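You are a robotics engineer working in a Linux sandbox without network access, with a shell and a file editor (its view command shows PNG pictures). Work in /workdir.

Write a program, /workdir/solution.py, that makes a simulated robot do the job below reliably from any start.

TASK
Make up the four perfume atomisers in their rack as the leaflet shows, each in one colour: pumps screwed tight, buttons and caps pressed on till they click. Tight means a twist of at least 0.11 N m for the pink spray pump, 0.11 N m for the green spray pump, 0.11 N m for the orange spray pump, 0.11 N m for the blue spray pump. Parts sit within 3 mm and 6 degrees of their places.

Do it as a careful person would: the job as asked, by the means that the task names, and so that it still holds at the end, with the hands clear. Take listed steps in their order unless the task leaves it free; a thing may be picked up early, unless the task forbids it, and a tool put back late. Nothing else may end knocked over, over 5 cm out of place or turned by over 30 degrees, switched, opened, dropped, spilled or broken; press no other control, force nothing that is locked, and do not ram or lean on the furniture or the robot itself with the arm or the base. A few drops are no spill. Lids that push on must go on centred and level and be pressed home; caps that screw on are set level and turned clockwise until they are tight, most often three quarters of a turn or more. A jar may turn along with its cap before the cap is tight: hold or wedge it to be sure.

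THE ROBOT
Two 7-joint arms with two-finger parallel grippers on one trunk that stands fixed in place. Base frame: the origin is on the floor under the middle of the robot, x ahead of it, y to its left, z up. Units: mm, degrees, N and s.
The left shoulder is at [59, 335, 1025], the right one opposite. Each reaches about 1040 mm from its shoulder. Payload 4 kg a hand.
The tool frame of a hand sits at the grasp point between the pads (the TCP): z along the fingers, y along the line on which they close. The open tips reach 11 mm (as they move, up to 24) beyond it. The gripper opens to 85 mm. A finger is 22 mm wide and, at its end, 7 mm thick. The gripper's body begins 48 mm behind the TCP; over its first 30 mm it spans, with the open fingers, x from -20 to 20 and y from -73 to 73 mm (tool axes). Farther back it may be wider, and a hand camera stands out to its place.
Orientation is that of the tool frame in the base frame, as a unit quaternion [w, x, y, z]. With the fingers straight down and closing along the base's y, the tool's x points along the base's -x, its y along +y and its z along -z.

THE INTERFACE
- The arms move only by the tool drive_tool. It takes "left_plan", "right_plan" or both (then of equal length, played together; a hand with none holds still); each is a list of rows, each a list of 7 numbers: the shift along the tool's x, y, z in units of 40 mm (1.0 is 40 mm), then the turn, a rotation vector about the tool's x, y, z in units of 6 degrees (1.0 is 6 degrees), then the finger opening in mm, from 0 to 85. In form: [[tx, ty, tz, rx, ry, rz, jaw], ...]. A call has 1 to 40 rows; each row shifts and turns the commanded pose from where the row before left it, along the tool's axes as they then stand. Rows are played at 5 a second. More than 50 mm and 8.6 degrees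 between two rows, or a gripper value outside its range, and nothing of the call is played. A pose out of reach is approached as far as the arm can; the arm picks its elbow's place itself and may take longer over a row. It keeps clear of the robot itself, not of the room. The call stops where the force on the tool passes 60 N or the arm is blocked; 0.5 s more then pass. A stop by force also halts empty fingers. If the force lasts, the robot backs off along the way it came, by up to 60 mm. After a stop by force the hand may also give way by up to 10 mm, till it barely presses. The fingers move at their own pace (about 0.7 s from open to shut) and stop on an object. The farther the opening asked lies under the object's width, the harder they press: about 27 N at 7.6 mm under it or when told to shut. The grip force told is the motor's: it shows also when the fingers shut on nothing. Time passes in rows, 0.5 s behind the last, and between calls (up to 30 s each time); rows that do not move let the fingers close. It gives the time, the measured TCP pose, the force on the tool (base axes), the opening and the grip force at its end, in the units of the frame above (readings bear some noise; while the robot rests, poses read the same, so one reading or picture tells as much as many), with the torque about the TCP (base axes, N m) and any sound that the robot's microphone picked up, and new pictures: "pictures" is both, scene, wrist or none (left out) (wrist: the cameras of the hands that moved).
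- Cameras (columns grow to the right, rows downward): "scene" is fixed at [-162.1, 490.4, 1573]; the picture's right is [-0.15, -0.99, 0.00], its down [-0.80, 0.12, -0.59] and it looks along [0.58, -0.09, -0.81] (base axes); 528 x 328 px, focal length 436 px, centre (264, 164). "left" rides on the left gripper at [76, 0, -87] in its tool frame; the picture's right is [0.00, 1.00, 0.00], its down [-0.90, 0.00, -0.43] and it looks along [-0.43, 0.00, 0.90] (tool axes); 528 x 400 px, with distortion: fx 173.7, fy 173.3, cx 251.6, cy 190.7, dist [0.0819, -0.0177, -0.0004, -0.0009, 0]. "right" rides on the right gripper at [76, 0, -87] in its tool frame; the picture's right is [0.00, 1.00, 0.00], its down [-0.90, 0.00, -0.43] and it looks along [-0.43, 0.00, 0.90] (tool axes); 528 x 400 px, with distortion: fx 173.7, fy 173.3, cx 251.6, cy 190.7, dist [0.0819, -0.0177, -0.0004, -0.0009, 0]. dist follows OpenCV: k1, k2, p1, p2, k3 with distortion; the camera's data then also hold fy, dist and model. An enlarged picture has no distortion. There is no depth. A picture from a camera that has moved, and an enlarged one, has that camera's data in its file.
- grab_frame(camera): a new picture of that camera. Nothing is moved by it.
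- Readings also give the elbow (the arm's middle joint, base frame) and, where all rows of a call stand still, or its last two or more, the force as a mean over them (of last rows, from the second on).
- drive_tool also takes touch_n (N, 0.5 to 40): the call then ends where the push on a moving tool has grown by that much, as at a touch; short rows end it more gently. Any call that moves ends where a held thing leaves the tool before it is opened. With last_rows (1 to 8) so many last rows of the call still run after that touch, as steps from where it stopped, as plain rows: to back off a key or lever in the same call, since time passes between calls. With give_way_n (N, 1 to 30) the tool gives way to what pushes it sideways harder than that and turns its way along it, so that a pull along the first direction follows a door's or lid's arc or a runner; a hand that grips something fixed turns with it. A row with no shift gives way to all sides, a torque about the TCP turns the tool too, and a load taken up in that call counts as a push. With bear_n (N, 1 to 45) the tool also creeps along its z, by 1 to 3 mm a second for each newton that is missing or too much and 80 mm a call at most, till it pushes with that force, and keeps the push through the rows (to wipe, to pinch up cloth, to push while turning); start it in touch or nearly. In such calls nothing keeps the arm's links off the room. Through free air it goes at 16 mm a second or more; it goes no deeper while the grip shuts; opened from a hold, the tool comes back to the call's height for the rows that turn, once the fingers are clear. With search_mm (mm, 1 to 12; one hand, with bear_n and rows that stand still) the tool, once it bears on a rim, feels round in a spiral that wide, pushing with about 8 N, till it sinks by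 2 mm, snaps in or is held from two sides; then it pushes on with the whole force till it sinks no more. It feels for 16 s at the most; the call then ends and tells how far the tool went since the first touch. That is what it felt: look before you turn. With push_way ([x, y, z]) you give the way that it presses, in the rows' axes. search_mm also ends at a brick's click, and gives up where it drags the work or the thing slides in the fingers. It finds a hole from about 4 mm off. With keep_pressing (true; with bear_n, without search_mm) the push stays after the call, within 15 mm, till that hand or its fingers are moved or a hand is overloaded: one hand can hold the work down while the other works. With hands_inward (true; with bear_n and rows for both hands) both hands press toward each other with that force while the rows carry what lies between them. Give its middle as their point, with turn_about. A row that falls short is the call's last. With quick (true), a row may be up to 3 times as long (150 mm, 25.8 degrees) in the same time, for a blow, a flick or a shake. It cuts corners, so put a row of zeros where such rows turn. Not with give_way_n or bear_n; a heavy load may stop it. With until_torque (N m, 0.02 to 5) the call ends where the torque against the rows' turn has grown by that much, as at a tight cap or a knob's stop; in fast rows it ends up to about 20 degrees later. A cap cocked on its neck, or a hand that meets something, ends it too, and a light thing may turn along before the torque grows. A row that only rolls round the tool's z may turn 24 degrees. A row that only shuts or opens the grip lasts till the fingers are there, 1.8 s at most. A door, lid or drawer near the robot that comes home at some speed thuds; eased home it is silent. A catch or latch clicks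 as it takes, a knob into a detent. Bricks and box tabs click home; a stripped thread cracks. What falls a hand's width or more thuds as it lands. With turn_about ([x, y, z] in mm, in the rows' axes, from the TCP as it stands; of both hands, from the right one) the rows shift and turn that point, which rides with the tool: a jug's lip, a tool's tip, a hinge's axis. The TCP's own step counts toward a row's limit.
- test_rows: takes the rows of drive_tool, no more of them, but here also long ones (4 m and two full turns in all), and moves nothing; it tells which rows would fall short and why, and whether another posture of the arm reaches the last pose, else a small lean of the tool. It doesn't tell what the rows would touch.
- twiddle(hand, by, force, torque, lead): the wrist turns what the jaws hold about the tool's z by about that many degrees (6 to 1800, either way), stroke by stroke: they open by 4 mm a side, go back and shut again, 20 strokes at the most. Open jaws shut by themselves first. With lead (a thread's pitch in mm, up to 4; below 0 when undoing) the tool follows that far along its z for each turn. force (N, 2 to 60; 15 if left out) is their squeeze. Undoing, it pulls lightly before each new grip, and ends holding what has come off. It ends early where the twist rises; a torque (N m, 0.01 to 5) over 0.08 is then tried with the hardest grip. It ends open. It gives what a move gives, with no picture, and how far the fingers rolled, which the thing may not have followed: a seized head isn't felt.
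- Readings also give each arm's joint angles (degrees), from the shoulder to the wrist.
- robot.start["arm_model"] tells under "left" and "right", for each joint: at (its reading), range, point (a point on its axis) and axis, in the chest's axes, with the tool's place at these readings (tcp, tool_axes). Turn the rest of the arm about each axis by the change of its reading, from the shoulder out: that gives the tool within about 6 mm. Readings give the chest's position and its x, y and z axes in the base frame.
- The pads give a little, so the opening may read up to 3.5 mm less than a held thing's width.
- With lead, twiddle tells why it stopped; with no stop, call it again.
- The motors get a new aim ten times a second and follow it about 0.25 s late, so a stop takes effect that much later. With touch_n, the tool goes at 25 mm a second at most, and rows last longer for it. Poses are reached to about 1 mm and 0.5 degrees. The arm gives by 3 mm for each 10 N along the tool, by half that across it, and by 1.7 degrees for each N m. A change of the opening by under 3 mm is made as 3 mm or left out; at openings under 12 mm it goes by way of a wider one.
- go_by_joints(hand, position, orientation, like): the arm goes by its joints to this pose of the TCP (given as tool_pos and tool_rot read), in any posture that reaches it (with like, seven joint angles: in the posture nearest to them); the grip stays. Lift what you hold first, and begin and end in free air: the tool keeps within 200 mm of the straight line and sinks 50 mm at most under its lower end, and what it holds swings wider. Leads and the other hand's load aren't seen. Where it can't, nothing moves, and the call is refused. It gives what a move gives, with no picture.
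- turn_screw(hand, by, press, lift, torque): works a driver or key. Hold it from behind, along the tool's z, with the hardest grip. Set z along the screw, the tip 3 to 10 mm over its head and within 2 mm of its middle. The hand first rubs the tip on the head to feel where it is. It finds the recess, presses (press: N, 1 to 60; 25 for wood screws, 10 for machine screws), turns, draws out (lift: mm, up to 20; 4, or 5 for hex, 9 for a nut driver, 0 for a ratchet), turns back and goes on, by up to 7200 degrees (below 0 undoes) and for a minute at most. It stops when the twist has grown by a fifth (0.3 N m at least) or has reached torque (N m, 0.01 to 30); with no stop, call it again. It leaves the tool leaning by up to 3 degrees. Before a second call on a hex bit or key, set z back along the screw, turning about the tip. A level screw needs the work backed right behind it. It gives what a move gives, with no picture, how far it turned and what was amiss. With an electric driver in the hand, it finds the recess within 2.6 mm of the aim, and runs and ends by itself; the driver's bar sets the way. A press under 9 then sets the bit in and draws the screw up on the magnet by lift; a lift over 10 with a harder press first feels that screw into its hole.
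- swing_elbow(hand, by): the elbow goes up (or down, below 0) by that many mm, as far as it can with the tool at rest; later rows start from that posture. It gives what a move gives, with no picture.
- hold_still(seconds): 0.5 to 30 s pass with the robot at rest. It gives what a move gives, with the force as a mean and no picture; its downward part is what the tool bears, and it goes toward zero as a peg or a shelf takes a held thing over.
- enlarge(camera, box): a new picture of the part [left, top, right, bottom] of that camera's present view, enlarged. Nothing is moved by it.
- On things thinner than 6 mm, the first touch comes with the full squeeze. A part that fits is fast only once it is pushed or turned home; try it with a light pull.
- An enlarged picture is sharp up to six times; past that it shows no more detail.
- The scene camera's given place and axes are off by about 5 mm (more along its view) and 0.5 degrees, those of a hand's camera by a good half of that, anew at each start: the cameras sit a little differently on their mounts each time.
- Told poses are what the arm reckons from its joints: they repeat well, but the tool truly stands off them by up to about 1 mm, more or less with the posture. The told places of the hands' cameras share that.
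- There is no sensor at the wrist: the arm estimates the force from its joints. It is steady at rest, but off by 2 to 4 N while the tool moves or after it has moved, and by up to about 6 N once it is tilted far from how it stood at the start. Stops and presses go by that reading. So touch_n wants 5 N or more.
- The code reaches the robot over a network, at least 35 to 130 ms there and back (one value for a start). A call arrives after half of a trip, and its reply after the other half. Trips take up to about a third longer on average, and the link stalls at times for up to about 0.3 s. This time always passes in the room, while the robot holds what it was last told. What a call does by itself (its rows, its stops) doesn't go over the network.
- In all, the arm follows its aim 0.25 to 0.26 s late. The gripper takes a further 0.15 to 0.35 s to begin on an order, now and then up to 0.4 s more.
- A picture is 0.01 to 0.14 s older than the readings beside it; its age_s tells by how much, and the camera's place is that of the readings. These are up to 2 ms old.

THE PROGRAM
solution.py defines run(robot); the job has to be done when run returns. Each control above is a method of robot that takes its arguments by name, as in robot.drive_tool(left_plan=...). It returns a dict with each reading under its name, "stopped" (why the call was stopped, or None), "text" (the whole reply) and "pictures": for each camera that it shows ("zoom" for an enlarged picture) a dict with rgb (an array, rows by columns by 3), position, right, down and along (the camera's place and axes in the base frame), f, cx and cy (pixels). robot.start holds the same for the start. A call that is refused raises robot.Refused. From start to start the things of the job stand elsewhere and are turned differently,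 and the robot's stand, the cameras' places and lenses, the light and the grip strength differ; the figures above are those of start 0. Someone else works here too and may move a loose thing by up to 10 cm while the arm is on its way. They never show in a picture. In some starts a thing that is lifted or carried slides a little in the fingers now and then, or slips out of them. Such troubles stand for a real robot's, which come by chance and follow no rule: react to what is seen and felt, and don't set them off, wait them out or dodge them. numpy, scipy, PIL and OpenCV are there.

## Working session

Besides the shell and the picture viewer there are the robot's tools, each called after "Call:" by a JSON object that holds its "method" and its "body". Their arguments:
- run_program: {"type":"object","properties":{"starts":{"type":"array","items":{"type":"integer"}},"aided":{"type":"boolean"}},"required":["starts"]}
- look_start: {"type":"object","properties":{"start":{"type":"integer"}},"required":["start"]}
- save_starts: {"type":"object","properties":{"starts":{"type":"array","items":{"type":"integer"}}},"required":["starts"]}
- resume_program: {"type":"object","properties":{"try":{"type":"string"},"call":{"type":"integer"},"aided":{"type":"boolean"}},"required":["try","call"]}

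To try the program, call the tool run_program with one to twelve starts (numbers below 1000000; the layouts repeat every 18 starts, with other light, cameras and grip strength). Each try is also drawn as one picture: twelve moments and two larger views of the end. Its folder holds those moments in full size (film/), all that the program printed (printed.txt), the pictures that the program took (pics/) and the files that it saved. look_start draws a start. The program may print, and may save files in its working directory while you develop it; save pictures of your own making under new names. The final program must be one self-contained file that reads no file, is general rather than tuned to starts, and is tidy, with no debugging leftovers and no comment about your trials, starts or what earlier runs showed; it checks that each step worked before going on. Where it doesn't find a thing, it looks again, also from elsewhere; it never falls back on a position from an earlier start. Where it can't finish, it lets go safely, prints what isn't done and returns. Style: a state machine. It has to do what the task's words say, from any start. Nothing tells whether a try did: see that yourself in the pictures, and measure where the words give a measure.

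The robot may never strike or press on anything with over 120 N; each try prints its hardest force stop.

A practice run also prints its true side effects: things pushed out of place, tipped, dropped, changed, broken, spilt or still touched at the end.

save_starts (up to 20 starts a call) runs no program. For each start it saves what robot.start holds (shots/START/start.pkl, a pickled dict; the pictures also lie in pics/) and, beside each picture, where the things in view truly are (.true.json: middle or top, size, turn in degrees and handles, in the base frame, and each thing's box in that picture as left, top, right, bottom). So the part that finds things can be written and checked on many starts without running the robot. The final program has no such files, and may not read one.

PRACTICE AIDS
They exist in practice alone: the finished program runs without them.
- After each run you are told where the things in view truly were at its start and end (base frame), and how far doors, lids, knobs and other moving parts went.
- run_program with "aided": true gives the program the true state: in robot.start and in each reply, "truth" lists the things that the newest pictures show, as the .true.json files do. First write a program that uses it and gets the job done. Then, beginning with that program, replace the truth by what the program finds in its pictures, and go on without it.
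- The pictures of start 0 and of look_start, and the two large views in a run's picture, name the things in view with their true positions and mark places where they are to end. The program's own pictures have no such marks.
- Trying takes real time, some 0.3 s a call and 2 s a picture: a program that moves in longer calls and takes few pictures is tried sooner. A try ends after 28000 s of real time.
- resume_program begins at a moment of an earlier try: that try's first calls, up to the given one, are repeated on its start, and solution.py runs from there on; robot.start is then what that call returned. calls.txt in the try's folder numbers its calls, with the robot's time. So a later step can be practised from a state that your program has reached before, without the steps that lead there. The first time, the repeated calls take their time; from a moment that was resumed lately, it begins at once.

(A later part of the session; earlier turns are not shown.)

```bash
cd /workdir && cat src/30_view* src/35_fit* src/40_bench* src/50_find*
```

```text
# ---------------------------------------------------------------- pictures

# For each colour: its hue, the hue's tolerance, and the least saturation on plain ground and on wood.
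COLOURS = {"pink": (338.0, 22.0, 0.14, 0.25), "green": (128.0, 42.0, 0.11, 0.15),
           "orange": (27.0, 14.0, 0.3, 0.62), "blue": (218.0, 26.0, 0.18, 0.2)}


def ramp(values, low, high):
    return np.clip((values - low) / (high - low), 0.0, 1.0)


class View:
    """An undistorted picture with its camera; a hand's view also knows where its fingers were."""

    def __init__(self, picture, arm=None):
        self.rgb = np.asarray(picture["rgb"], np.float32)
        self.f = picture["f"]
        self.centre = np.array([picture["cx"], picture["cy"]]) - 0.5
        self.camera = shift(*picture["position"])
        axes = np.array([picture["right"], picture["down"], picture["along"]], float).T
        self.camera[:3, :3] = Rotation.from_matrix(axes).as_matrix()
        self.tool, self.gap = (arm.pose, arm.gap) if arm else (None, None)
        if arm:
            self.camera[:3, 3] += self.tool[:3, :3] @ arm.camera_error

    @property
    def eye(self):
        return self.camera[:3, 3]

    def project(self, points):
        local = (np.asarray(points, float) - self.eye) @ self.camera[:3, :3]
        return self.centre + self.f * local[..., :2] / np.maximum(local[..., 2:], 1.0)

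    def on_level(self, pixels, z):
        """Where the lines of sight through these pixels meet the height z."""
        flat = (np.asarray(pixels, float) - self.centre) / self.f
        rays = np.concatenate([flat, np.ones_like(flat[..., :1])], axis=-1) @ self.camera[:3, :3].T
        return self.eye + rays * ((z - self.eye[2]) / np.minimum(rays[..., 2:], -1e-3))

    def scale(self, point):
        """Pixels for each millimetre at a point."""
        return self.f / max((point - self.eye) @ self.camera[:3, 2], 1.0)

    def sees(self, pixels, border=2.0):
        rows, columns = self.rgb.shape[:2]
        return np.all((pixels >= border) & (pixels <= np.array([columns, rows]) - 1 - border), axis=-1)

    def sample(self, image, pixels):
        """Bilinear samples of an image at pixels given as an n x m x 2 array."""
        pixels = np.asarray(pixels, np.float32)
        return cv2.remap(image, pixels[..., 0], pixels[..., 1], cv2.INTER_LINEAR, borderMode=cv2.BORDER_REPLICATE)

    def at(self, image, points):
        """An image's values where these points appear."""
        return self.sample(image, self.project(points)[None])[0]

    def paint(self, clouds, grow=0):
        """A mask of what the convex hulls of these point clouds cover, grown by some pixels."""
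        mask = np.zeros(self.rgb.shape[:2], np.uint8)
        for cloud in clouds:
            corners = cv2.convexHull(np.clip(self.project(cloud), -1e4, 1e4).astype(np.float32))
            cv2.fillConvexPoly(mask, np.round(corners * 16).astype(np.int32), 1, shift=4)
        return grown(mask, grow)

    @cached_property
    def fingers(self):
        return self.paint([] if self.tool is None else [apply(self.tool, cloud) for cloud in finger_clouds(self.gap)])

    @cached_property
    def tones(self):
        """Hue, saturation and brightness, after the colour cast is taken out."""
        smooth = cv2.GaussianBlur(self.rgb, (0, 0), 0.7)
        top = smooth.max(axis=2)
        grey = (top > 60) & (top < 245) & (top - smooth.min(axis=2) < 0.25 * top)
        if grey.mean() > 0.1:
            cast = np.median(smooth[grey] / smooth[grey].mean(axis=1, keepdims=True), axis=0)
            smooth = smooth / cast.astype(np.float32)
        hue, saturation, brightness = cv2.split(cv2.cvtColor(smooth, cv2.COLOR_RGB2HSV))
        return hue, saturation * brightness / (brightness + 8.0), brightness

    def tint(self, colour, wood=0):
        """From 0 to 1, how surely each pixel has a colour; `wood` marks where the ground is wooden."""
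        hue, saturation, _ = self.tones
        middle, tolerance, on_plain, on_wood = COLOURS[colour]
        least = np.where(wood, on_wood, on_plain)
        near = ramp(np.abs(wrap(hue - middle)), 1.2 * tolerance, 0.8 * tolerance)
        return (near * ramp(saturation, least - 0.05, least + 0.05)).astype(np.float32)

    @cached_property
    def glare(self):
        return ramp(self.rgb.max(axis=2), 235.0, 250.0)

    @cached_property
    def contrast(self):
        """Brightness and two colour differences, on a scale on which shade counts for little."""
        level = np.log(cv2.GaussianBlur(self.rgb, (0, 0), 0.7) + 20.0)
        return level @ np.array([[0.2, 0.7, 0.4], [0.2, -0.7, 0.4], [0.2, 0.0, -0.8]], np.float32)

    def outline(self, cloud, count):
        """Points on the outline of a convex cloud, and their outward normals in the picture."""
        pixels = self.project(cloud)
        order = cv2.convexHull(pixels.astype(np.float32), returnPoints=False)[:, 0]
        order = np.append(order, order[0])
        sides = np.diff(pixels[order], axis=0)
        run = np.concatenate([[0], np.cumsum(np.linalg.norm(sides, axis=1))])
        places = (np.arange(count) + 0.5) / count * run[-1]
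        points = np.column_stack([np.interp(places, run, cloud[order, k]) for k in range(3)])
        normals = unit(sides[np.minimum(np.searchsorted(run, places) - 1, len(sides) - 1)]) @ [[0, -1], [1, 0]]
        return points, normals

    def slopes(self, pixels, normals, offsets, image):
        """The slope of an image along each normal, at offsets that lie half a pixel apart."""
        lines = pixels[:, None] + offsets[:, None] * normals[:, None]
        across = (normals @ [[0, -1], [1, 0]])[:, None]
        profile = sum(self.sample(image, lines + side * across) for side in (-1.5, 0.0, 1.5)) / 3
        return gaussian_filter1d(profile, 2.0, axis=1, order=1)

    def edges(self, pixels, normals, reach, image=None):
        """Along each normal, the offset of the strongest edge within `reach` pixels, and its strength.

        With an image of its own, only edges at which that image falls outward count.
        """
        offsets = np.arange(-reach - 3.0, reach + 3.01, 0.5)
        slope = self.slopes(pixels, normals, offsets, self.contrast if image is None else image)
        strength = np.linalg.norm(slope, axis=2) if image is None else np.maximum(-slope, 0.0)
        best = (strength * np.exp(-0.5 * (offsets / (reach + 1.0)) ** 2))[:, 5:-5].argmax(axis=1) + 5
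        before, peak, after = (strength[np.arange(len(best)), best + k] for k in (-1, 0, 1))
        fine = np.clip(0.5 * (before - after) / np.minimum(before - 2 * peak + after, -1e-9), -1, 1)
        return offsets[best] + 0.5 * fine, peak


def grown(mask, pixels):
    return cv2.dilate(mask, cv2.getStructuringElement(cv2.MORPH_ELLIPSE, (2 * round(pixels) + 1,) * 2))


def shrunk(mask, pixels):
    return 1 - grown(1 - mask, pixels)


# ---------------------------------------------------------------- fitting models to pictures

def hidden(points, eye, bodies, margin):
    """Which points lie behind one of the bodies, given as (solid, pose) pairs."""
    steps = np.concatenate([np.arange(1.5, 30.0, 1.5), np.arange(30.0, 130.0, 3.0)])
    rays = points[:, None] + unit(eye - points)[:, None] * steps[:, None]
    covered = np.zeros(len(points), bool)
    for solid, pose in bodies:
        covered |= solid.distance(apply(inverse(pose), rays)).min(axis=1) < margin
    return covered


def contour(view, solids, pose, blockers=()):
    """The visible outline of a thing: points in space and their normals in the picture."""
    outlines = []
    for solid in solids:
        points, normals = view.outline(apply(pose, solid.cloud), int(np.clip(12 * math.sqrt(solid.half_x), 24, 100)))
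        others = [(other, pose) for other in solids if other is not solid and other.top > other.bottom]
        in_hand = apply(inverse(view.tool), points)
        between_fingers = (np.abs(in_hand[:, 1]) < view.gap / 2 + 2.0) & (np.linalg.norm(in_hand, axis=1) < 70.0)
        keep = view.sees(view.project(points), 5.0) & (between_fingers | (view.at(view.fingers, points) == 0))
        keep &= ~hidden(points, view.eye, others, 0.1) & ~hidden(points, view.eye, blockers, 1.0)
        outlines.append((points[keep], normals[keep]))
    return tuple(np.vstack(pieces) for pieces in zip(*outlines))


def solve_edges(view, points, normals, offsets, weights, frame, prior, spread, tolerance):
    """The small move, in `frame`, that puts model points on their edges; `prior` is the move made so far."""
    local = apply(inverse(frame), points)
    pixels = view.project(points)
    jacobian = np.column_stack([
        ((view.project(apply(frame @ twist(0.01 * axis), local)) - pixels) * normals).sum(axis=1) / 0.01
        for axis in np.eye(6)])
    stiffness = 1.0 / np.maximum(spread, 1e-3) ** 2
    move = np.zeros(6)
    for width in (4, 2, 1, 1, 1):
        weight = weights / (1 + ((offsets - jacobian @ move) / (width * tolerance)) ** 2) / 2.0 ** 2
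        move = np.linalg.solve((jacobian.T * weight) @ jacobian + np.diag(stiffness),
                               (jacobian.T * weight) @ offsets - stiffness * prior)
    return move, offsets - jacobian @ move


def slide_onto_edges(view, solids, pose, reach, blockers=()):
    """The pose, moved level by up to `reach`, at which most of the outline lies on strong edges."""
    points, normals = contour(view, solids, pose, blockers)
    if len(points) < 12:
        return pose
    middle = points.mean(axis=0)
    span = math.ceil(reach * view.scale(middle))
    padded = np.pad(cv2.GaussianBlur(view.contrast, (0, 0), 0.25 * view.scale(middle)),
                    ((span, span), (span, span), (0, 0)), mode="edge")
    slope_y, slope_x = np.gradient(padded, axis=(0, 1))
    votes = np.zeros((2 * span + 1, 2 * span + 1))
    for (u, v), (nx, ny) in zip(np.round(view.project(points)).astype(int), normals):
        window = np.s_[v:v + 2 * span + 1, u:u + 2 * span + 1]
        votes += np.sqrt(np.linalg.norm(slope_x[window] * nx + slope_y[window] * ny, axis=2))
    step = np.array(np.unravel_index(votes.argmax(), votes.shape))[::-1] - span
    return shift(*(view.on_level(view.project(middle) + step, middle[2]) - middle)) @ pose


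def fit(view, solids, pose, frame, spread, reaches=(2.0, 1.2, 0.7, 0.5), blockers=()):
    """Move a model onto its edges, within `spread` along and about the axes of `frame`.

    Returns the pose and the share of the outline that lies on an edge.
    """
    scale, total, support = view.scale(frame[:3, 3]), np.zeros(6), 0.0
    for reach in reaches:
        points, normals = contour(view, solids, pose, blockers)
        if len(points) < 12:
            return pose, 0.0
        offsets, strengths = view.edges(view.project(points), normals, max(reach * scale, 2.0))
        weights = np.minimum(strengths / 0.015, 1.0)
        move, misses = solve_edges(view, points, normals, offsets, weights, frame, total, spread,
                                   max(0.5, reach * scale / 6))
        total += move
        pose = frame @ twist(move) @ inverse(frame) @ pose
        support = float(np.mean(weights * (np.abs(misses) < max(1.0, 0.3 * scale))))
    return pose, support


def camera_offset(view):
    """How far the hand's camera sits from its given place, from the open finger tips; None if they are unclear."""
    offset, scale, darkness = np.zeros(3), view.scale(view.tool[:3, 3]), -view.contrast[..., 0]
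    for reach in (4.0, 2.5, 1.2, 0.6, 0.6):
        outlines = [view.outline(apply(view.tool, cloud + offset), 120) for cloud in pad_clouds(view.gap)]
        points, normals = (np.vstack(pieces) for pieces in zip(*outlines))
        x, y, z = (apply(inverse(view.tool), points) - offset - [0, 0, tip_reach(view.gap)]).T
        keep = (z > -6) | ((np.abs(y) < view.gap / 2 + 0.1) & (x < 0) & (z > -33))
        keep &= view.sees(view.project(points), 5)
        offsets, strengths = view.edges(view.project(points[keep]), normals[keep], reach * scale, darkness)
        weights = np.minimum(strengths / 0.02, 1.0)
        move, misses = solve_edges(view, points[keep], normals[keep], offsets, weights, view.tool,
                                   np.r_[offset, 0, 0, 0], [3, 3, 3, 0, 0, 0], max(0.5, reach * scale / 6))
        offset += move[:3]
    return -offset if np.mean(weights * (np.abs(misses) < 0.8)) > 0.75 else None


# ---------------------------------------------------------------- the work board

USUAL_BOARD_HEIGHT = 758.0    # only the first guess; the rack's size in the pictures gives the true height
POCKETS = (-96.0, -32.0, 32.0, 96.0)
POCKET_Y, DOT_Y = 38.0, 7.0
TABLE = block(900, 600, -80, -18)
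BOARD = block(365, 170, -18, 0)
RACK = Solid(135, 37.5, 5, 0, 28, y=30)
STAND = block(98, 13, 0, 45, x=260.5, y=20)
BATTENS = [block(81, 47, 0, 13, y=30), block(144, 22, 0, 13, y=30)]
LEAFLET = block(260, 100, -18, 270, y=308)
DOTS = [cylinder(7, RACK.top, RACK.top, x=x, y=DOT_Y) for x in POCKETS]
RIMS = [block(14.6, 14.6, RACK.top, RACK.top, x=x, y=POCKET_Y) for x in POCKETS]
FLOORS = [block(6, 6, 0, 10, x=x, y=POCKET_Y) for x in POCKETS]
GROUNDS = (*FLOORS, STAND, RACK, BOARD, TABLE)    # what a part can rest on


class Bench:
    """The work board and what is on it. Its frame has x along the rack and y away from the robot."""

    def __init__(self, pose, colours=()):
        self.pose = pose
        self.colours = colours    # of the rack's dots, from left to right
        self.loose = []
        self.fitted = []

    def local(self, points):
        return apply(inverse(self.pose), points)

    def pocket(self, colour):
        """The pose of a colour's vial in its pocket."""
        floor = FLOORS[self.colours.index(colour)]
        return self.pose @ shift(floor.x, floor.y, floor.top)

    def atomiser(self, colour):
        """The parts of a colour that are in the rack."""
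        return [part for part in self.fitted if part.colour == colour]

    def ground(self, point):
        local = self.local(point)
        return next((solid for solid in GROUNDS if solid.side_distance(local) < 0), TABLE)

    def height(self, ground):
        return self.pose[2, 3] + ground.top

    def under(self, point):
        return np.array([point[0], point[1], self.height(self.ground(point))])

    def covers(self, point):
        """Whether a point lies where a part could be."""
        x, y, _ = self.local(point)
        return abs(x) < 620 and -290 < y < (195 if abs(x) < 280 else 290)

    def bodies(self, but=()):
        return [body for part in self.loose + self.fitted if part not in but for body in part.bodies]

    def obstacles(self, but=(), support=None):
        """The fixtures and the parts. Fingers may come close to a support, so that one counts as a little lower."""
        return self.bodies(but) + [(solid, lifted(self.pose, -6.0 * (solid is support)))
                                   for solid in (TABLE, BOARD, RACK, STAND, LEAFLET, *BATTENS)]

    def find(self, colour, kind):
        """The most trustworthy sighting of a loose part, or None."""
        sightings = [part for part in self.loose if part.colour == colour and part.kind is kind]
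        return max(sightings, key=lambda part: part.score + 0.03 * part.detail, default=None)

    def note(self, part):
        """Keep a sighting in place of those that it overlaps, unless the same thing was seen better before."""
        near = [other for other in self.loose
                if apart(other.middle, part.middle) < 0.8 * (other.kind.radius + part.kind.radius)]
        if not any(other.colour == part.colour and other.detail > 1.5 * part.detail for other in near):
            self.loose = [other for other in self.loose if other not in near] + [part]

    def forget(self, part):
        self.loose = [other for other in self.loose if other is not part]


def clearance(points, bodies, enough=20.0):
    """The least distance between some points and some bodies, up to `enough`."""
    low, high = points.min(axis=0) - enough, points.max(axis=0) + enough
    least = enough
    for solid, pose in bodies:
        corners = apply(pose, solid.corners)
        if (corners.max(axis=0) > low).all() and (corners.min(axis=0) < high).all():
            near = points[points[:, 2] < corners[:, 2].max() + enough]
            least = solid.distance((near - pose[:3, 3]) @ pose[:3, :3]).min(initial=least)
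    return least


# ---------------------------------------------------------------- finding the rack

def blobs(view, mask, z):
    """The patches of a mask: for each its pixels, its place at the height z and its area in square mm."""
    count, labels, stats, centres = cv2.connectedComponentsWithStats(mask.astype(np.uint8))
    for k in range(1, count):
        if stats[k, cv2.CC_STAT_AREA] >= 10:
            point = view.on_level(centres[k], z)
            yield labels == k, point, stats[k, cv2.CC_STAT_AREA] / view.scale(point) ** 2


def dot_colours(view, pose):
    """The colours of the rack's dots from left to right, or None if they don't all show."""
    ring = np.array([toward(angle) for angle in range(0, 360, 30)])
    shown = np.zeros((len(DOTS), len(COLOURS)))
    for i, dot in enumerate(DOTS):
        inside, around = (apply(pose, radius * ring + [dot.x, dot.y, dot.top]) for radius in (4.0, 11.0))
        step = np.median(view.at(view.contrast, inside), axis=0) - np.median(view.at(view.contrast, around), axis=0)
        if view.sees(view.project(inside)).all() and np.linalg.norm(step) > 0.08:
            shown[i] = [view.at(view.tint(colour), inside).mean() for colour in COLOURS]
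    order = max(itertools.permutations(range(len(COLOURS))), key=lambda order: shown[range(len(DOTS)), order].sum())
    return [list(COLOURS)[k] for k in order] if shown[range(len(DOTS)), order].min() > 0.4 else None


def guess_racks(view):
    """Poses of the board that put a row of colour dots on dark wood, each with a score."""
    z = USUAL_BOARD_HEIGHT + RACK.top
    dots = [point for colour in COLOURS for _, point, area in blobs(view, view.tint(colour, True) > 0.5, z)
            if 40 < area < 320 and 350 < np.linalg.norm(point[:2]) < 1000]
    hue, saturation, _ = view.tones
    wood = ((np.abs(wrap(hue - 15.0)) < 25.0) & (saturation > 0.15) & (saturation < 0.65)).astype(np.float32)
    top = np.vstack([grid((-128, 128), (y, y), (RACK.top, RACK.top), 16.0) for y in (-2, 18, 60)])
    for (a, b), (left, right) in itertools.product(itertools.permutations(dots, 2), itertools.combinations(POCKETS, 2)):
        if abs(apart(a, b) / (right - left) - 1) < 0.1 and toward(heading(b - a) + 90.0) @ a > 0:
            pose = shift(*(a + b) / 2) @ turn("z", heading(b - a)) @ shift(-(left + right) / 2, -DOT_Y, -RACK.top)
            points = apply(pose, top)
            wooden = np.mean(view.at(wood, points) * view.sees(view.project(points)))
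            found = sum(any(apart(apply(pose, [x, DOT_Y, 0]), dot) < 8 for dot in dots) for x in POCKETS)
            if found >= 3 and wooden > 0.5:
                yield found + 2 * wooden + (right - left) / 1000, pose


# ---------------------------------------------------------------- finding parts

def ways_to_rest(bench, view, pixel, area):
    """Each kind and stance of a part that could show at this pixel with this area, with poses to try."""
    for kind, ground in itertools.product(KINDS, GROUNDS):
        if ground is STAND or ground in FLOORS:
            stances = [UPRIGHT] if kind is (PUMP if ground is STAND else VIAL) else []
        else:
            stances = [LYING] if kind is PUMP else [UPRIGHT, LYING]
        for stance in stances if area > 0.5 * kind.radius * kind.height else []:
            point = view.on_level(pixel, bench.height(ground) + (kind.radius if stance == LYING else kind.height / 2))
            if bench.ground(point) is ground:
                if stance == LYING:
                    yaws = range(0, 180 if len(kind.coloured) == 1 else 360, 15)
                else:
                    yaws = range(0, 90, 10) if kind is VIAL else [0]
                yield kind, [resting(kind, stance, bench.under(point), yaw) for yaw in yaws]


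def match(view, evidence, part, patch):
    """Slide a part's silhouette over a patch of evidence (1 for it, -1 against); returns the area that it explains."""
    rim = max(2, round(2.5 * view.scale(part.middle)))
    pixels = [view.project(cloud) for cloud in part.clouds]
    corner = np.floor(np.vstack(pixels).min(axis=0)) - rim - 1
    size = (np.ceil(np.vstack(pixels).max(axis=0)) - corner + rim + 2).astype(int)
    fine = np.zeros(3 * size[::-1], np.uint8)
    for outline in pixels:
        corners = cv2.convexHull(((outline - corner) * 3 + 1).astype(np.float32))
        cv2.fillConvexPoly(fine, np.round(corners * 16).astype(np.int32), 255, shift=4)
    inside = cv2.resize(fine, tuple(size), interpolation=cv2.INTER_AREA).astype(np.float32) / 255
    left, top, width, height = patch
    first = np.minimum([left, top], [left + width, top + height] - size) - rim
    extent = np.maximum([left + width, top + height], np.array([left, top]) + size) + rim - first
    window = cv2.warpAffine(evidence, np.float32([[1, 0, -first[0]], [0, 1, -first[1]]]), tuple(extent))
    gains = (cv2.matchTemplate(window, inside, cv2.TM_CCORR)
             - cv2.matchTemplate(np.maximum(window, 0), grown(inside, rim) - inside, cv2.TM_CCORR))
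    _, gain, _, place = cv2.minMaxLoc(gains)
    middle = part.middle
    part.pose = shift(*(view.on_level(view.project(middle) + first + place - corner, middle[2]) - middle)) @ part.pose
    return gain


def settle(view, part, blockers=(), reaches=(2.0, 1.2, 0.7, 0.5)):
    """Move a resting part onto its edges; returns the share of its outline that lies on an edge."""
    turns = part.kind is VIAL or part.stance == LYING
    part.pose, support = fit(view, part.kind.coloured, part.pose, shift(*part.middle), [4, 4, 0, 0, 0, 10 * turns],
                             reaches, blockers)
    return support


def is_hollow(view, part):
    """Whether the upper end of a standing button or cap shows the rim of an opening."""
    centre = np.append(part.middle[:2], part.middle[2] + part.kind.height / 2)
    radii = np.arange(0.5, part.kind.radius - 1.0, 0.15)
    rays = np.array([toward(angle) for angle in range(0, 360, 10)])
    profile = view.sample(view.contrast, view.project(centre + radii[:, None] * rays[:, None]))
    steps = np.linalg.norm(gaussian_filter1d(profile, 1.5, axis=1, order=1), axis=2)
    return np.median(maximum_filter1d(steps, 5, axis=1)[:, 4:-6], axis=0).max() > 0.03


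def explain(view, bench, colour, evidence, patch, point, area):
    """The part that best explains a patch of colour, or None."""
    box = cv2.boundingRect(patch.astype(np.uint8))
    gains = {}
    for kind, poses in ways_to_rest(bench, view, view.project(point), area):
        tries = [Part(colour, kind, pose, detail=view.scale(point)) for pose in poses]
        gain, part = max(((match(view, evidence, part, box), part) for part in tries), key=lambda pair: pair[0])
        if not hidden(part.middle[None], view.eye, [(STAND, bench.pose), (RACK, bench.pose)], -2.0)[0]:
            gains[part] = gain
    best = max(gains.values(), default=0.0)
    rivals = [part for part, gain in gains.items() if gain > max(0.6 * best, 0.0)]
    for part in rivals:
        support = settle(view, part)
        filled = np.maximum(evidence, 0)[view.paint(part.clouds) > 0]
        part.score = (gains[part] / best * filled.sum() / max(len(filled), 1) + support) / 2
        part.score += (0.1 * (part.kind is PUMP) if part.stance == UPRIGHT else -0.15 / part.detail)
    return max(rivals, key=lambda part: part.score, default=None)


def spot_parts(view, bench):
    """The loose parts that a view shows."""
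    margin = 3.0 * view.f / (view.eye[2] - bench.pose[2, 3])
    known = [cloud for part in bench.fitted for cloud in part.clouds] + [apply(bench.pose, dot.cloud) for dot in DOTS]
    free = 1 - (view.paint(known, 1.5 * margin) | grown(view.fingers, 2))
    wood = view.paint([apply(bench.pose, solid.cloud) for solid in (RACK, STAND, *BATTENS)], 2 * margin)
    wood |= view.paint([apply(bench.pose, BOARD.cloud)], 2 * margin) - shrunk(
        view.paint([apply(bench.pose, BOARD.cloud[BOARD.cloud[:, 2] == BOARD.top])]), margin)
    tints = {colour: view.tint(colour, wood) for colour in COLOURS}
    plain = 1 - np.minimum(sum(tints.values()) + view.glare, 1.0)
    parts = []
    for colour, tint in tints.items():
        evidence = (tint - 0.6 * plain) * free
        for _ in range(2):
            for patch, point, area in list(blobs(view, evidence > 0, bench.pose[2, 3] + 15.0)):
                part = None
                if 50 < area < 6000 and bench.covers(point):
                    part = explain(view, bench, colour, evidence, patch, point, area)
                if part is None or part.score < 0.4:
                    evidence[patch] = 0
                    continue
                evidence[view.paint(part.clouds, 2.5 * view.scale(point)) > 0] = 0
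                outline = np.vstack(part.clouds)
                if view.sees(view.project(outline), 0).all() and view.at(view.fingers, outline).mean() < 0.05:
                    if part.kind in (BUTTON, CAP) and part.stance == UPRIGHT and part.detail > 3 and is_hollow(view, part):
                        part.pose = reversed_pose(part)
                    parts.append(part)
    return sorted(parts, key=lambda part: part.score)


def colour_share(view, part):
    """How much of a part's silhouette shows its colour, or glare; 1 if the view doesn't show that place."""
    silhouette = (view.paint(part.clouds) > 0) & (view.fingers == 0)
    if not view.sees(view.project(np.vstack(part.clouds))).all() or not silhouette.any():
        return 1.0
    return np.maximum(view.tint(part.colour), 0.5 * view.glare)[silhouette].mean()


def take_in(view, bench):
    """Bring the bench's list of loose parts up to date with a view."""
    for part in list(bench.loose):
        if colour_share(view, part) < 0.15 and not hidden(part.middle[None], view.eye, bench.obstacles([part]), 2.0)[0]:
            bench.forget(part)
    for part in spot_parts(view, bench):
        bench.note(part)


# ---------------------------------------------------------------- labels and nozzles

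def open_sides(part, eye, turns, bodies):
    """Of these turns of a standing part about its axis, those at which an eye would see its mark."""
    normals = np.array([toward(heading(-part.pose[:3, 1]) + angle) for angle in turns])
    points = apply(part.pose, [0, 0, part.kind.mark[0]]) + part.kind.radius * normals
    seen = ((normals * unit(eye - points)).sum(axis=1) > 0.3) & ~hidden(points, eye, bodies, 0.6 * part.kind.mark[1])
    return [angle for angle, shows in zip(turns, seen) if shows]


def paleness(view, part, pose):
    """From 0 to 1, how much colour is missing where the part's mark would be at this pose."""
    hue, saturation, _ = view.tones
    purity = (saturation * np.cos(np.radians(hue - COLOURS[part.colour][0]))).astype(np.float32)
    z, half = part.kind.mark
    side = (-part.kind.radius,) * 2
    mark = grid((-half, half), side, (z - half, z + half), half / 2)
    bare = grid((-half, half), side, (part.kind.bare, part.kind.bare), half / 2)
    usual = max(np.median(view.at(purity, apply(pose, bare))), 0.1)
    return float(np.clip(1 - view.at(purity, apply(pose, mark)).mean() / usual, 0, 1))


def find_mark(view, part, turns):
    """The turn of a standing part about its axis that puts its front where the view shows its mark, or None."""
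    pale = np.array([paleness(view, part, part.pose @ turn("z", angle)) for angle in turns])
    if pale.max(initial=0.0) < 0.45:
        return None
    offsets = wrap(np.array(turns) - turns[pale.argmax()])
    weights = np.maximum(pale - 0.5 * pale.max(), 0) * (np.abs(offsets) < 30)
    return turns[pale.argmax()] + np.average(offsets, weights=weights)


def points_backward(view, part):
    """Whether a lying button's nozzle, which is nearer its top, shows near the end that was taken for its bottom."""
    def palest(pose):
        return max(paleness(view, part, pose @ turn("z", angle)) for angle in range(0, 360, 10)
                   if -(pose @ turn("z", angle))[2, 1] > 0.3)
    return palest(reversed_pose(part)) > palest(part.pose)
```

```bash
cd /workdir && cat src/60_pilot* src/65_plan*; cat dev/devlib.py dev/full.py dev/build.sh; ls dev runs; nproc
```

```text
# ---------------------------------------------------------------- moving through free air

PARK_HEIGHT = 1000.0
NO_LOAD = np.zeros((0, 3))


class Pilot:
    """Takes one hand at a time through free air, clear of the bench and of the joints' limits."""

    def __init__(self, arms, bench):
        self.arms, self.bench = arms, bench
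        self.out = list(arms)    # the arms that are not parked

    def other(self, arm):
        return next(other for other in self.arms if other is not arm)

    def parked(self, arm, yaw=None):
        """The pose at which a hand is out of the other one's way and has room to turn."""
        direction = 0.6 * heading(self.bench.pose[:3, 1]) + math.copysign(14.0, arm.chain.shoulder[1])
        point = (arm.chain.shoulder + 430.0 * toward(direction)) * [1, 1, 0] + PARK_HEIGHT * UP
        return hand_pose(point, direction if yaw is None else yaw, 5.0)

    def slack(self, arm, *poses):
        """How far these poses lie within an arm's reach and off the other, parked hand."""
        spot = self.parked(self.other(arm))[:3, 3]
        return min(min(arm.chain.slack(pose), apart(arm.chain.wrist(pose), spot) - 220.0) for pose in poses)

    def arm_for(self, point):
        """The arm that is better placed for a point; the one at work has a head start."""
        return min(self.arms, key=lambda arm: max(apart(arm.chain.shoulder, point), 680.0) - 40.0 * (arm in self.out))

    def routes(self, start, end, shape, but=()):
        """Ways up, across and down between two poses, for a shape in the tool frame; the shorter turn comes first."""
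        obstacles = self.bench.obstacles(but)
        vials_about = sum(part.kind is VIAL for part in self.bench.fitted) < len(POCKETS)
        floor = self.bench.height(BOARD) + (VIAL.height if vials_about else CAP.height) + 10.0
        spin = wrap(hand_angles(end)[0] - hand_angles(start)[0])
        for way in [spin] + [spin - math.copysign(360.0, spin)] * int(abs(spin) > 30.0):
            for z in np.arange(min(start[2, 3], end[2, 3]), PARK_HEIGHT + 80.0, 12.0):
                first, last = (at_height(pose, max(z, pose[2, 3])) for pose in (start, end))
                across = [first] + between(first, last, 32.0, way)
                points = np.vstack([apply(pose, shape) for pose in across])
                if points[:, 2].min() > floor and clearance(points, obstacles) > 14.0:
                    yield between(start, first, 20.0) + across + [last] + between(last, end, 20.0)
                    break

    def approaches(self, arm, goal, shape):
        """Ways to a pose: straight on, or else by a new posture at the parking place (given first, or None)."""
        for route in self.routes(arm.aim, goal, shape):
            yield None, route
        turned = self.parked(arm, hand_angles(goal)[0])
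        for route in itertools.islice(self.routes(turned, goal, shape), 1):
            for joints in arm.chain.postures(turned):
                yield joints, route

    def travel(self, arm, goal, load=NO_LOAD, then=((),)):
        """Take a hand to a pose, in a posture from which one of the lists of poses in `then` can follow."""
        if self.other(arm) in self.out:
            self.park(self.other(arm))
        self.out = [arm]
        self.fly(arm, goal, load, then)

    def best_way(self, arm, goal, shape, then):
        """The margin to the joints' limits, the new posture if any, and the route of a good way to a pose."""
        best = 0.0, None, None
        for (joints, route), sequel in ((way, sequel) for way in self.approaches(arm, goal, shape) for sequel in then):
            margin = arm.chain.follow(arm.joints if joints is None else joints, route + list(sequel))[1]
            if margin > best[0] + 1.0:
                best = margin, joints, route
            if margin > 9.0:
                break
        return best

    def fly(self, arm, goal, load=NO_LOAD, then=((),)):
        shape = np.vstack([hand_cloud(round(max(arm.jaw, arm.gap))), load])
        _, joints, route = self.best_way(arm, goal, shape, then)
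        if route is None:
            raise Setback(f"the {arm.side} arm has no way to {goal[:3, 3].round()}")
        if joints is not None:
            self.withdraw(arm, shape)
            arm.swing(self.parked(arm, hand_angles(goal)[0]), joints)
        arm.move(route)

    def withdraw(self, arm, shape):
        """Take a hand to its parking place, turned whichever way is easiest."""
        ends = self.parked(arm), self.parked(arm, hand_angles(arm.aim)[0])
        routes = [route for end in ends for route in self.routes(arm.aim, end, shape)]
        if not routes:
            raise Setback(f"the {arm.side} arm has no way back")
        stopped = arm.play(max(routes, key=lambda route: min(arm.chain.follow(arm.joints, route)[1], 9.0) - 0.1 * len(route)))
        if stopped:
            raise Setback(f"the {arm.side} arm was stopped: {stopped}")

    def park(self, arm):
        self.fly(arm, self.parked(arm))
        self.out = [other for other in self.out if other is not arm]

    def vantage(self, arm, point, offset):
        """A hand pose whose camera sees a point from this offset, or from somewhat farther; None if there is none."""
        radial, now = heading(point - arm.chain.shoulder), hand_angles(arm.aim)[0]
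        attitudes = sorted(itertools.product(radial + np.arange(-120, 121, 20), (-15, 0, 10, 20, 30, 42)),
                           key=lambda pair: abs(pair[0] - radial) + 0.8 * abs(wrap(pair[0] - now)) + abs(pair[1] - 18))
        obstacles, shape = self.bench.obstacles(), hand_cloud(OPEN)
        for extra, (yaw, lean) in itertools.product((0, 25, 50, 90), attitudes):
            pose = hand_pose([0, 0, 0], yaw, lean)
            pose = shift(*(point + offset + extra * unit(offset) - (pose @ CAMERA)[:3, 3])) @ pose
            if (self.slack(arm, pose) > 20.0 and in_sight(apply(inverse(pose), point))
                    and clearance(apply(pose, shape), obstacles) > 16.0):
                return pose
        return None

    def look_from(self, point, offset):
        """Bring a camera to about this offset from a point; returns its arm, or None if neither gets there."""
        first = self.arm_for(point)
        for arm in (first, self.other(first)):
            pose = self.vantage(arm, point, offset)
            if pose is not None:
                arm.jaw = OPEN
                self.travel(arm, pose)
                return arm
        return None


def in_sight(point):
    """Whether a point in the tool frame shows in the hand's picture, well off the open fingers."""
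    x, y, depth = apply(inverse(CAMERA), point)
    line = CAMERA[:3, 3] + np.arange(60.0, 170.0, 8.0)[:, None] * unit(point - CAMERA[:3, 3])
    return (abs(x) < 0.95 * depth and -0.8 * depth < y < 0.35 * depth
            and np.linalg.norm(line[:, None] - hand_cloud(OPEN), axis=2).min() > 20.0)


# ---------------------------------------------------------------- choosing grasps

LEANS = (-10, 0, 10, 20, 30, 40)
FLIPS = ((-35, 55), (-30, 60), (-15, 60), (55, -35), (50, -40), (60, -15))    # the leans at picking and at putting
STEP_BACK = 45.0    # how far a hand stands back so that its camera sees past what it holds


@dataclass(eq=False)
class Transfer:
    """One trip of a part in a hand."""

    arm: Arm
    part: Part
    held: np.ndarray         # the part's pose in the tool frame
    put_lean: float
    width: float             # of the part between the pads
    opening: float
    cost: float
    goal: np.ndarray = None  # where the part is put
    final: bool = False      # whether that is in the rack

    @property
    def pick(self):
        return self.part.pose @ inverse(self.held)

    @property
    def put(self):
        return self.goal @ inverse(self.held)

    @property
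    def hover(self):
        """The hand's pose before the pick, with its finger tips just over the part."""
        tips = apply(self.pick, np.vstack(pad_clouds(self.opening)))[:, 2].min()
        return lifted(self.pick, apply(self.part.pose, self.part.kind.cloud)[:, 2].max() + 8.0 - tips)

    @property
    def load(self):
        return apply(self.held, self.part.kind.cloud[::3])

    @property
    def outcome(self):
        """The part's pose when the hand stands at the origin, ready to put it."""
        return hand_pose([0, 0, 0], 0, self.put_lean) @ self.held


def by_its_ends(part, yaw):
    return abs(part.pose[:3, 2] @ toward(yaw + 90.0)) > 0.7


def width_of(part, yaw):
    return part.kind.height if by_its_ends(part, yaw) else 2 * part.kind.radius


def hold_for(part, yaw, lean, put_lean, aside=0.0):
    """The part's pose in a hand whose pads stay above its underside at both leans; None if they would miss it."""
    kind, body, width = part.kind, part.kind.coloured[0], width_of(part, yaw)
    if by_its_ends(part, yaw):
        point = part.middle
        contact = point + np.arange(1.0 - kind.radius, kind.radius - 0.5, 0.5)[:, None] * toward(yaw)
    else:
        point = apply(part.pose, [0, 0, kind.height - kind.pinch if part.stance == INVERTED else kind.pinch])
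        contact = apply(part.pose, np.arange(body.bottom + 1.0, body.top - 0.5, 0.5)[:, None] * UP)
    held = inverse(hand_pose(point + aside * toward(yaw), yaw, lean) @ shift(z=-PINCH)) @ part.pose
    for tilt in (lean, put_lean):
        hand = hand_pose([0, 0, 0], 0, tilt)
        lack = apply(hand @ held, body.cloud)[:, 2].min() + 1.5 - apply(hand, pad_clouds(width)[0])[:, 2].min()
        held = inverse(hand) @ lifted(hand @ held, -max(lack, 0.0))
    x, _, z = apply(held @ inverse(part.pose), contact).T
    covered = PAD.side_distance(np.column_stack([x, z + PAD.half_y - tip_reach(width)])) < -0.5
    return held if 0.5 * covered.sum() >= 4.5 else None


def attitudes_for(part):
    """Yaws and pairs of leans with which a part is carried as it is, or brought a quarter turn nearer to upright."""
    level = [(lean, lean) for lean in LEANS]
    if part.stance == LYING:
        top = heading(part.pose[:3, 2])
        yaws = top + np.arange(0, 360, 90 if part.kind in (BUTTON, CAP) else 180)
        return ([(top + 180 * (put_lean < lean), lean, put_lean) for lean, put_lean in FLIPS]
                + [(yaw, *pair) for yaw in yaws for pair in level])
    yaws = heading(part.pose[:3, 0]) + np.arange(0, 360, 90 if part.kind is VIAL else 15)
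    return [(yaw, *pair) for yaw in yaws for pair in level + list(FLIPS) * (part.stance == INVERTED)]


def stood_back(pose, height):
    return shift(*(height * UP - STEP_BACK * toward(hand_angles(pose)[0]))) @ pose


class Planner:
    """Chooses how to take a part: into the rack if a hand can, or else to a handier place on the board."""

    def __init__(self, pilot, bench):
        self.pilot, self.bench = pilot, bench

    def plan(self, part, room):
        """The best trip for a part, with about this much room round the fingers where that can be had."""
        grasps = list(self.grasps(part, room))
        for options in (self.into_rack, self.onto_board):
            tried = Counter()
            for transfer in sorted(options(grasps), key=lambda transfer: transfer.cost):
                if tried[id(transfer.held)] < 3 and tried.total() < 30 and self.can_put(transfer):
                    tried[id(transfer.held)] += 1
                    shape, carries = hand_cloud(transfer.opening), self.carries(transfer)
                    if self.pilot.best_way(transfer.arm, transfer.hover, shape, carries)[0] > 5.0:
                        return transfer
        raise Setback("no hand can take it")

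    def carries(self, transfer):
        """The ways from the hover before the pick to the put."""
        shape = np.vstack([hand_cloud(transfer.opening), transfer.load])
        return [between(transfer.hover, transfer.pick) + route
                for route in self.pilot.routes(transfer.pick, transfer.put, shape, [transfer.part])]

    def strain(self, arm, *poses):
        """A cost for poses that lie near the end of an arm's reach or need a wrist turned far; None beyond it."""
        slack = self.pilot.slack(arm, *poses)
        offset = abs(wrap(hand_angles(poses[0])[0] - heading(arm.chain.wrist(poses[0]) - arm.chain.shoulder)))
        return None if slack < 8.0 else 0.5 * max(40.0 - slack, 0.0) + 0.03 * offset + 0.4 * max(offset - 140.0, 0.0)

    def grasps(self, part, room):
        obstacles = self.bench.obstacles([part], self.bench.ground(part.middle))
        rise = max(self.bench.height(BOARD) + 85.0 - apply(part.pose, part.kind.cloud)[:, 2].min(), 40.0)
        for yaw, lean, put_lean in attitudes_for(part):
            pinch = hand_pose(part.middle, yaw, lean) @ shift(z=-PINCH)
            if max(arm.chain.slack(pinch) for arm in self.pilot.arms) < 0.0:
                continue
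            cost, held, opening = self.fingering(part, (yaw, lean, put_lean), obstacles, room)
            if held is None:
                continue
            if lean == put_lean:
                cost += 0.4 * abs(lean - 13) + 15 * (lean > 30) + 100 * (part.stance != UPRIGHT)
            else:
                cost += 90 - abs(put_lean - lean)
            pick = part.pose @ inverse(held)
            for arm in self.pilot.arms:
                strain = self.strain(arm, pick, lifted(pick, rise))
                if strain is not None:
                    yield Transfer(arm, part, held, put_lean, width_of(part, yaw), opening,
                                   cost + strain + 4 * (arm not in self.pilot.out))

    @staticmethod
    def fingering(part, attitude, obstacles, room):
        """The cost, hold and opening with which the fingers best get round a part; the hold is None if they can't."""
        best = math.inf, None, None
        for aside in (0, 5, -5, 8, -8):
            held = hold_for(part, *attitude, aside) if best[0] > 2 * abs(aside) else None
            for play in () if held is None else (16, 9):
                opening = round(width_of(part, attitude[0])) + play
                free = clearance(apply(part.pose @ inverse(held), hand_cloud(opening)), obstacles)
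                cost = 2 * abs(aside) + 16 - play + 6.0 * max(room - free, 0.0)
                if free > 1.0 and cost < best[0]:
                    best = cost, held, opening
                if free > room:
                    break
        return best

    def put_as(self, grasp, goal, final, extra=0.0):
        """A list with the transfer of a grasp to a goal, or an empty one if that is out of reach."""
        put = goal @ inverse(grasp.held)
        above = stood_back(put, grasp.part.kind.mouth - grasp.part.kind.seat + 45.0) if final else lifted(put, 85.0)
        strain = self.strain(grasp.arm, put, above, lifted(put, 60.0))
        return [] if strain is None else [replace(grasp, goal=goal, final=final, cost=grasp.cost + strain + extra)]

    def into_rack(self, grasps):
        for grasp in grasps:
            part = grasp.part
            seat = self.bench.pocket(part.colour) @ shift(z=part.kind.seat)
            if part.kind is PUMP or part.stance == UPRIGHT and not part.kind.mark:
                if angle_between(grasp.outcome[:3, 2], UP) < 3.0:
                    radial = heading(seat[:3, 3] - grasp.arm.chain.shoulder)
                    for yaw in radial + np.arange(-60, 61, 20):
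                        goal = shift(*seat[:3, 3]) @ turn("z", yaw + heading(grasp.outcome[:3, 0]))
                        yield from self.put_as(grasp, goal, True)
            elif part.stance == UPRIGHT and part.faced:
                yield from self.put_as(grasp, seat, True)

    def free_spots(self, part):
        """Places on the board, with room all round, from which the part's trip into the rack is easy."""
        pocket = self.bench.pocket(part.colour)[:3, 3]
        finisher = min(self.pilot.arms, key=lambda arm: apart(arm.chain.shoulder, pocket))
        obstacles = self.bench.obstacles([part], BOARD)
        spots = []
        for point in apply(self.bench.pose, grid((-325, 325), (-130, 110), (0, 0), 22.0)):
            room = clearance(point + np.array([[0, 0, 8.0]]), [body for body in obstacles if body[0] not in (BOARD, TABLE)], 70.0)
            if room > 35.0:
                reach = apart(finisher.chain.shoulder, point)
                spots.append((0.15 * max(reach - 560.0, 420.0 - reach, 0.0) + 0.01 * apart(point, pocket) + 70.0 - room, point))
        chosen = []
        for cost, point in sorted(spots, key=lambda spot: spot[0]):
            if len(chosen) < 10 and all(apart(point, other) > 60.0 for _, other in chosen):
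                chosen.append((cost, point))
        return chosen

    def onto_board(self, grasps):
        if not grasps or grasps[0].part.kind is PUMP:
            return
        part = grasps[0].part
        grasps = sorted(grasps, key=lambda grasp: grasp.cost)
        grasps = grasps[:24] + grasps[24::8]
        for (spot_cost, point), grasp in itertools.product(self.free_spots(part), grasps):
            radial = heading(point - grasp.arm.chain.shoulder)
            if part.stance == UPRIGHT and part.faced:
                front = heading(self.bench.pose[:3, 0]) - heading(grasp.outcome[:3, 0])
                yaws = [(front + offset, 0.15 * abs(offset)) for offset in range(-120, 121, 30)]
            elif abs(grasp.outcome[2, 2]) < 0.5:
                radial -= heading(grasp.outcome[:3, 2])
                yaws = [(radial + side * offset, 0.2 * abs(offset - 90)) for offset in (60, 90, 120) for side in (1, -1)]
            else:
                yaws = [(radial + offset, 0.0) for offset in range(-135, 136, 45)]
            for yaw, yaw_cost in yaws:
                yield from self.put_as(grasp, set_on(part.kind, turn("z", yaw) @ grasp.outcome, point), False, spot_cost + yaw_cost)

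    def can_put(self, transfer):
        part, chain = transfer.part, transfer.arm.chain
        obstacles = self.bench.obstacles([part] + self.bench.atomiser(part.colour) * transfer.final, BOARD)
        return (clearance(apply(transfer.put, hand_cloud(transfer.opening)), obstacles) > 3.0
                and chain.postures(transfer.pick) and chain.postures(transfer.put))

    def wrench(self, colour):
        """The arm, its pose in the middle of a stroke, and the stroke with which to screw a pump."""
        seat = self.bench.pocket(colour) @ shift(z=PUMP.seat)
        obstacles = self.bench.obstacles(self.bench.atomiser(colour))
        options = []
        for arm, lean, offset, stroke in itertools.product(self.pilot.arms, (6, 12, 20, 30), (0, -20, 20), (90, 60)):
            yaw = heading(seat[:3, 3] - arm.chain.shoulder) + offset
            middle = seat @ inverse(hold_for(Part(colour, PUMP, seat), yaw, lean, lean))
            poses = [turned_about(seat[:3, 3], angle, middle) for angle in np.linspace(-stroke / 2, stroke / 2, 7)]
            strain = self.strain(arm, middle, lifted(middle, 70.0), *poses)
            if strain is not None and clearance(np.vstack([apply(pose, hand_cloud(35)) for pose in poses]), obstacles) > 3.0:
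                options.append((strain + 0.4 * abs(lean - 10) + 90 - stroke + 4 * (arm not in self.pilot.out), arm, middle, stroke))
        if not options:
            raise Setback(f"no hand can turn the {colour} pump")
        return min(options, key=lambda option: option[0])[1:]


def set_on(kind, pose, point):
    """A part's pose, shifted so that its middle is over a point and its underside at that point's height."""
    middle = apply(pose, [0, 0, kind.height / 2])
    return shift(*(point - [middle[0], middle[1], apply(pose, kind.coloured[0].cloud)[:, 2].min()])) @ pose



# ======== dev only
import builtins, pickle, time, traceback
np.set_printoptions(precision=2, suppress=True, linewidth=200)
LOG=[]; DEV={'tag':'','truth':None,'n':0}
def print(*a,**k):
    with open('out.txt','a') as f: builtins.print(*a,**k,file=f)
def tag(t): DEV['tag']=t
_call=Arm.call
def _devcall(self,control,**a):
    t0=time.time()
    r=_call(self,control,**a); DEV['n']+=1
    if r.get('truth'): DEV['truth']=r['truth']
    if control=='enlarge':
        p=dict(r['pictures']['zoom']); p['jpg']=cv2.imencode('.png',p.pop('rgb'))[1] if DEV.get('keep') else None
        LOG.append(dict(pic=p,n=DEV['n'],tag=DEV['tag'],side=self.side,tool=self.pose,gap=self.gap,err=self.camera_error.copy(),truth=r.get('truth'),joints=self.joints))
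        print(f"  #{DEV['n']} pic{len(LOG)} {DEV['tag']}")
    else:
        e=inverse(self.aim)@self.pose
        opt={k:v for k,v in a.items() if not k.endswith('_plan') and k not in('position','orientation','like','hand')}
        n=len(a.get(self.side+'_plan',[]))
        lines=[l for l in r['text'].splitlines() if not l.startswith(('left_','right_','chest','t:','left joints','right joints'))]
        print(f"  #{DEV['n']} {control[:5]} {self.side[0]} n{n} t={r.get('t')} p",self.pose[:3,3],'e',self.pose[:3,3]-self.aim[:3,3],'F',self.force,'T',np.array(self.read('ft_torque')),'g',self.gap,self.read('grasp_force'),'q',self.joints.round().astype(int),opt or '',lines or '')
    return r
Arm.call=_devcall
def dump(): pickle.dump(LOG,open('log.pkl','wb'))
def truth_of(robot):
    return {t['name']:t for t in robot.start.get('truth',[])}
def true_board(T):
    po=np.array(T['orange spray pump']['centre']); a=T['orange spray pump']['yaw']
    c=apply(shift(*po)@turn('z',a),[-178,-20,0]); l=turn('z',-a)[:3,:3]@c
    l[0]=round(l[0]/50)*50; l[1]=686+round((l[1]-686)/50)*50; l[2]=758
    return turn('z',a)@shift(*l)

TN={'vial':'perfume vial','pump':'spray pump','button':'spray button','cap':'atomiser cap'}
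KNOWN={}
_c2=Arm.call
def _c3(self,control,**a):
    r=_c2(self,control,**a)
    for t in r.get('truth') or []: KNOWN[t['name']]=t
    return r
Arm.call=_c3
def tr(colour,kind):
    t=KNOWN.get(f'{colour} {TN[kind.name]}')
    return None if t is None else (t['centre'],t['yaw'],t['tilt'])
def desc(p):
    if p is None: return 'None'
    return f"{p} mid{p.middle} st{p.stance} yaw{heading(p.pose[:3,0]):.0f} top{heading(p.pose[:3,2]):.0f} sc{p.score:.2f} d{p.detail:.1f} faced={p.faced} TRUE {tr(p.colour,p.kind)}"
def wrap_state(name):
    f=getattr(Job,name)
    def g(self):
        if name!='choose':
            tag(f"{name}_{self.step.colour}_{self.step.kind.name}")
            print(f"== {name} {self.step.colour} {self.step.kind.name} t={self.arms[0].readings.get('t')}")
        r=f(self)
        if name in('seek','face','check'): print('   ->',desc(self.part))
        if name=='survey':
            for p in self.bench.loose: print('     ',desc(p))
        if name=='find_rack':
            print('   board',self.bench.pose[:3,3],heading(self.bench.pose[:3,0]),self.bench.colours)
        if name=='check':
            dump()
            if DEV.get('until') and DEV['until'](self): raise KeyboardInterrupt
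        return r
    setattr(Job,name,g)
for s in State: wrap_state(s.name.lower())
import inspect
def spy(name,fmt,owner=None,only=None):
    f=globals()[name] if owner is None else getattr(owner,name)
    def g(*a,**k):
        t0=time.process_time(); r=f(*a,**k)
        caller=inspect.stack(0)[1].function
        if only is None or only(caller): print(f"    [{name}<{caller}]",fmt(r,*a,**k),f"cpu{time.process_time()-t0:.1f}" if time.process_time()-t0>0.5 else '')
        return r
    if owner is None: globals()[name]=g
    else: setattr(owner,name,g)
def dpose(a,b):
    return f"d{a[:3,3]-b[:3,3]} r{rotation_vector(a@inverse(b))}"
spy('fit',lambda r,v,s,p,*a,**k:f"sup {r[1]:.2f} {dpose(r[0],p)}",only=lambda c:c not in('settle',))
spy('settle',lambda r,v,p,*a,**k:f"sup {r:.2f} {desc(p)}",only=lambda c:c!='explain')
spy('slide_onto_edges',lambda r,v,s,p,*a,**k:dpose(r,p))
spy('colour_share',lambda r,*a:f"{r:.2f}",only=lambda c:c!='take_in')
spy('camera_offset',lambda r,v:f"{r}")
spy('take_in',lambda r,*a:'')
spy('find_mark',lambda r,v,p,t:f"{r} of {t if len(t)<5 else len(t)} pale {np.array([paleness(v,p,p.pose@turn('z',a)) for a in t]) if len(t)<5 else max(paleness(v,p,p.pose@turn('z',a)) for a in t)}")
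spy('plan',lambda t,*a:f"{t.arm.side} pick{np.round(hand_angles(t.pick))} put{np.round(hand_angles(t.put))} final={t.final} open{t.opening} cost{t.cost:.0f} goal{t.goal[:3,3]} held{t.held[:3,3]}",Planner)
spy('wrench',lambda t,*a:f"{t[0].side} {np.round(hand_angles(t[1]))} stroke {t[2]}",Planner)
spy('sight_pocket',lambda r,j,*a:f"{dpose(r,j.bench.pocket(j.step.colour))}",Job)
spy('check_hold',lambda r,j:f"held{j.transfer.held[:3,3]} ax{j.transfer.held[:3,2]} seen{j.at_pick[0][:3,3]}",Job)
def run(robot):
    for t in robot.start.get('truth') or []: KNOWN[t['name']]=t
    try: Job(robot).run()
    except KeyboardInterrupt: pass
    except Exception: print(traceback.format_exc()); builtins.print(traceback.format_exc())
    dump()
    builtins.print(''.join(l for l in open('out.txt') if re.match(r'[a-zA-Z]',l)))
import re
#!/bin/bash
cd /workdir; if [ -n "$1" ]; then cat src/*.py dev/devlib.py "$@" > solution.py; else cat src/*.py > solution.py; fi; python3 -m py_compile solution.py
dev:
a.png
b.png
ba.pkl
ba.py
build.sh
devlib.py
dims.py
e1.py
e2.py
e3.py
e4.py
e5.py
e6.py
elib.py
fing.py
full.py
hand.py
ins.py
kin0.py
kin1.py
lab.py
m0.png
m1.png
m2.png
mock.py
mockall.sh
mont.py
off.py
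p1.py
p2.py
p3.py
p4.py
plib.py
rect.py
scr.py
showlog.py
t1.py
t2.py
t3.py
tab.py

runs:
002_start12
003_start7
004_start7
005_start0
005_start10
005_start17
005_start3
005_start6
005_start9
006_start2
007_start0
007_start12
007_start8
008_start0
009_start15
009_start2
010_start11
010_start16
010_start2
011_start11
011_start2
012_start2
013_start16
013_start2
014_start8
014_start9
015_start0
015_start1
015_start2
015_start3
2
```

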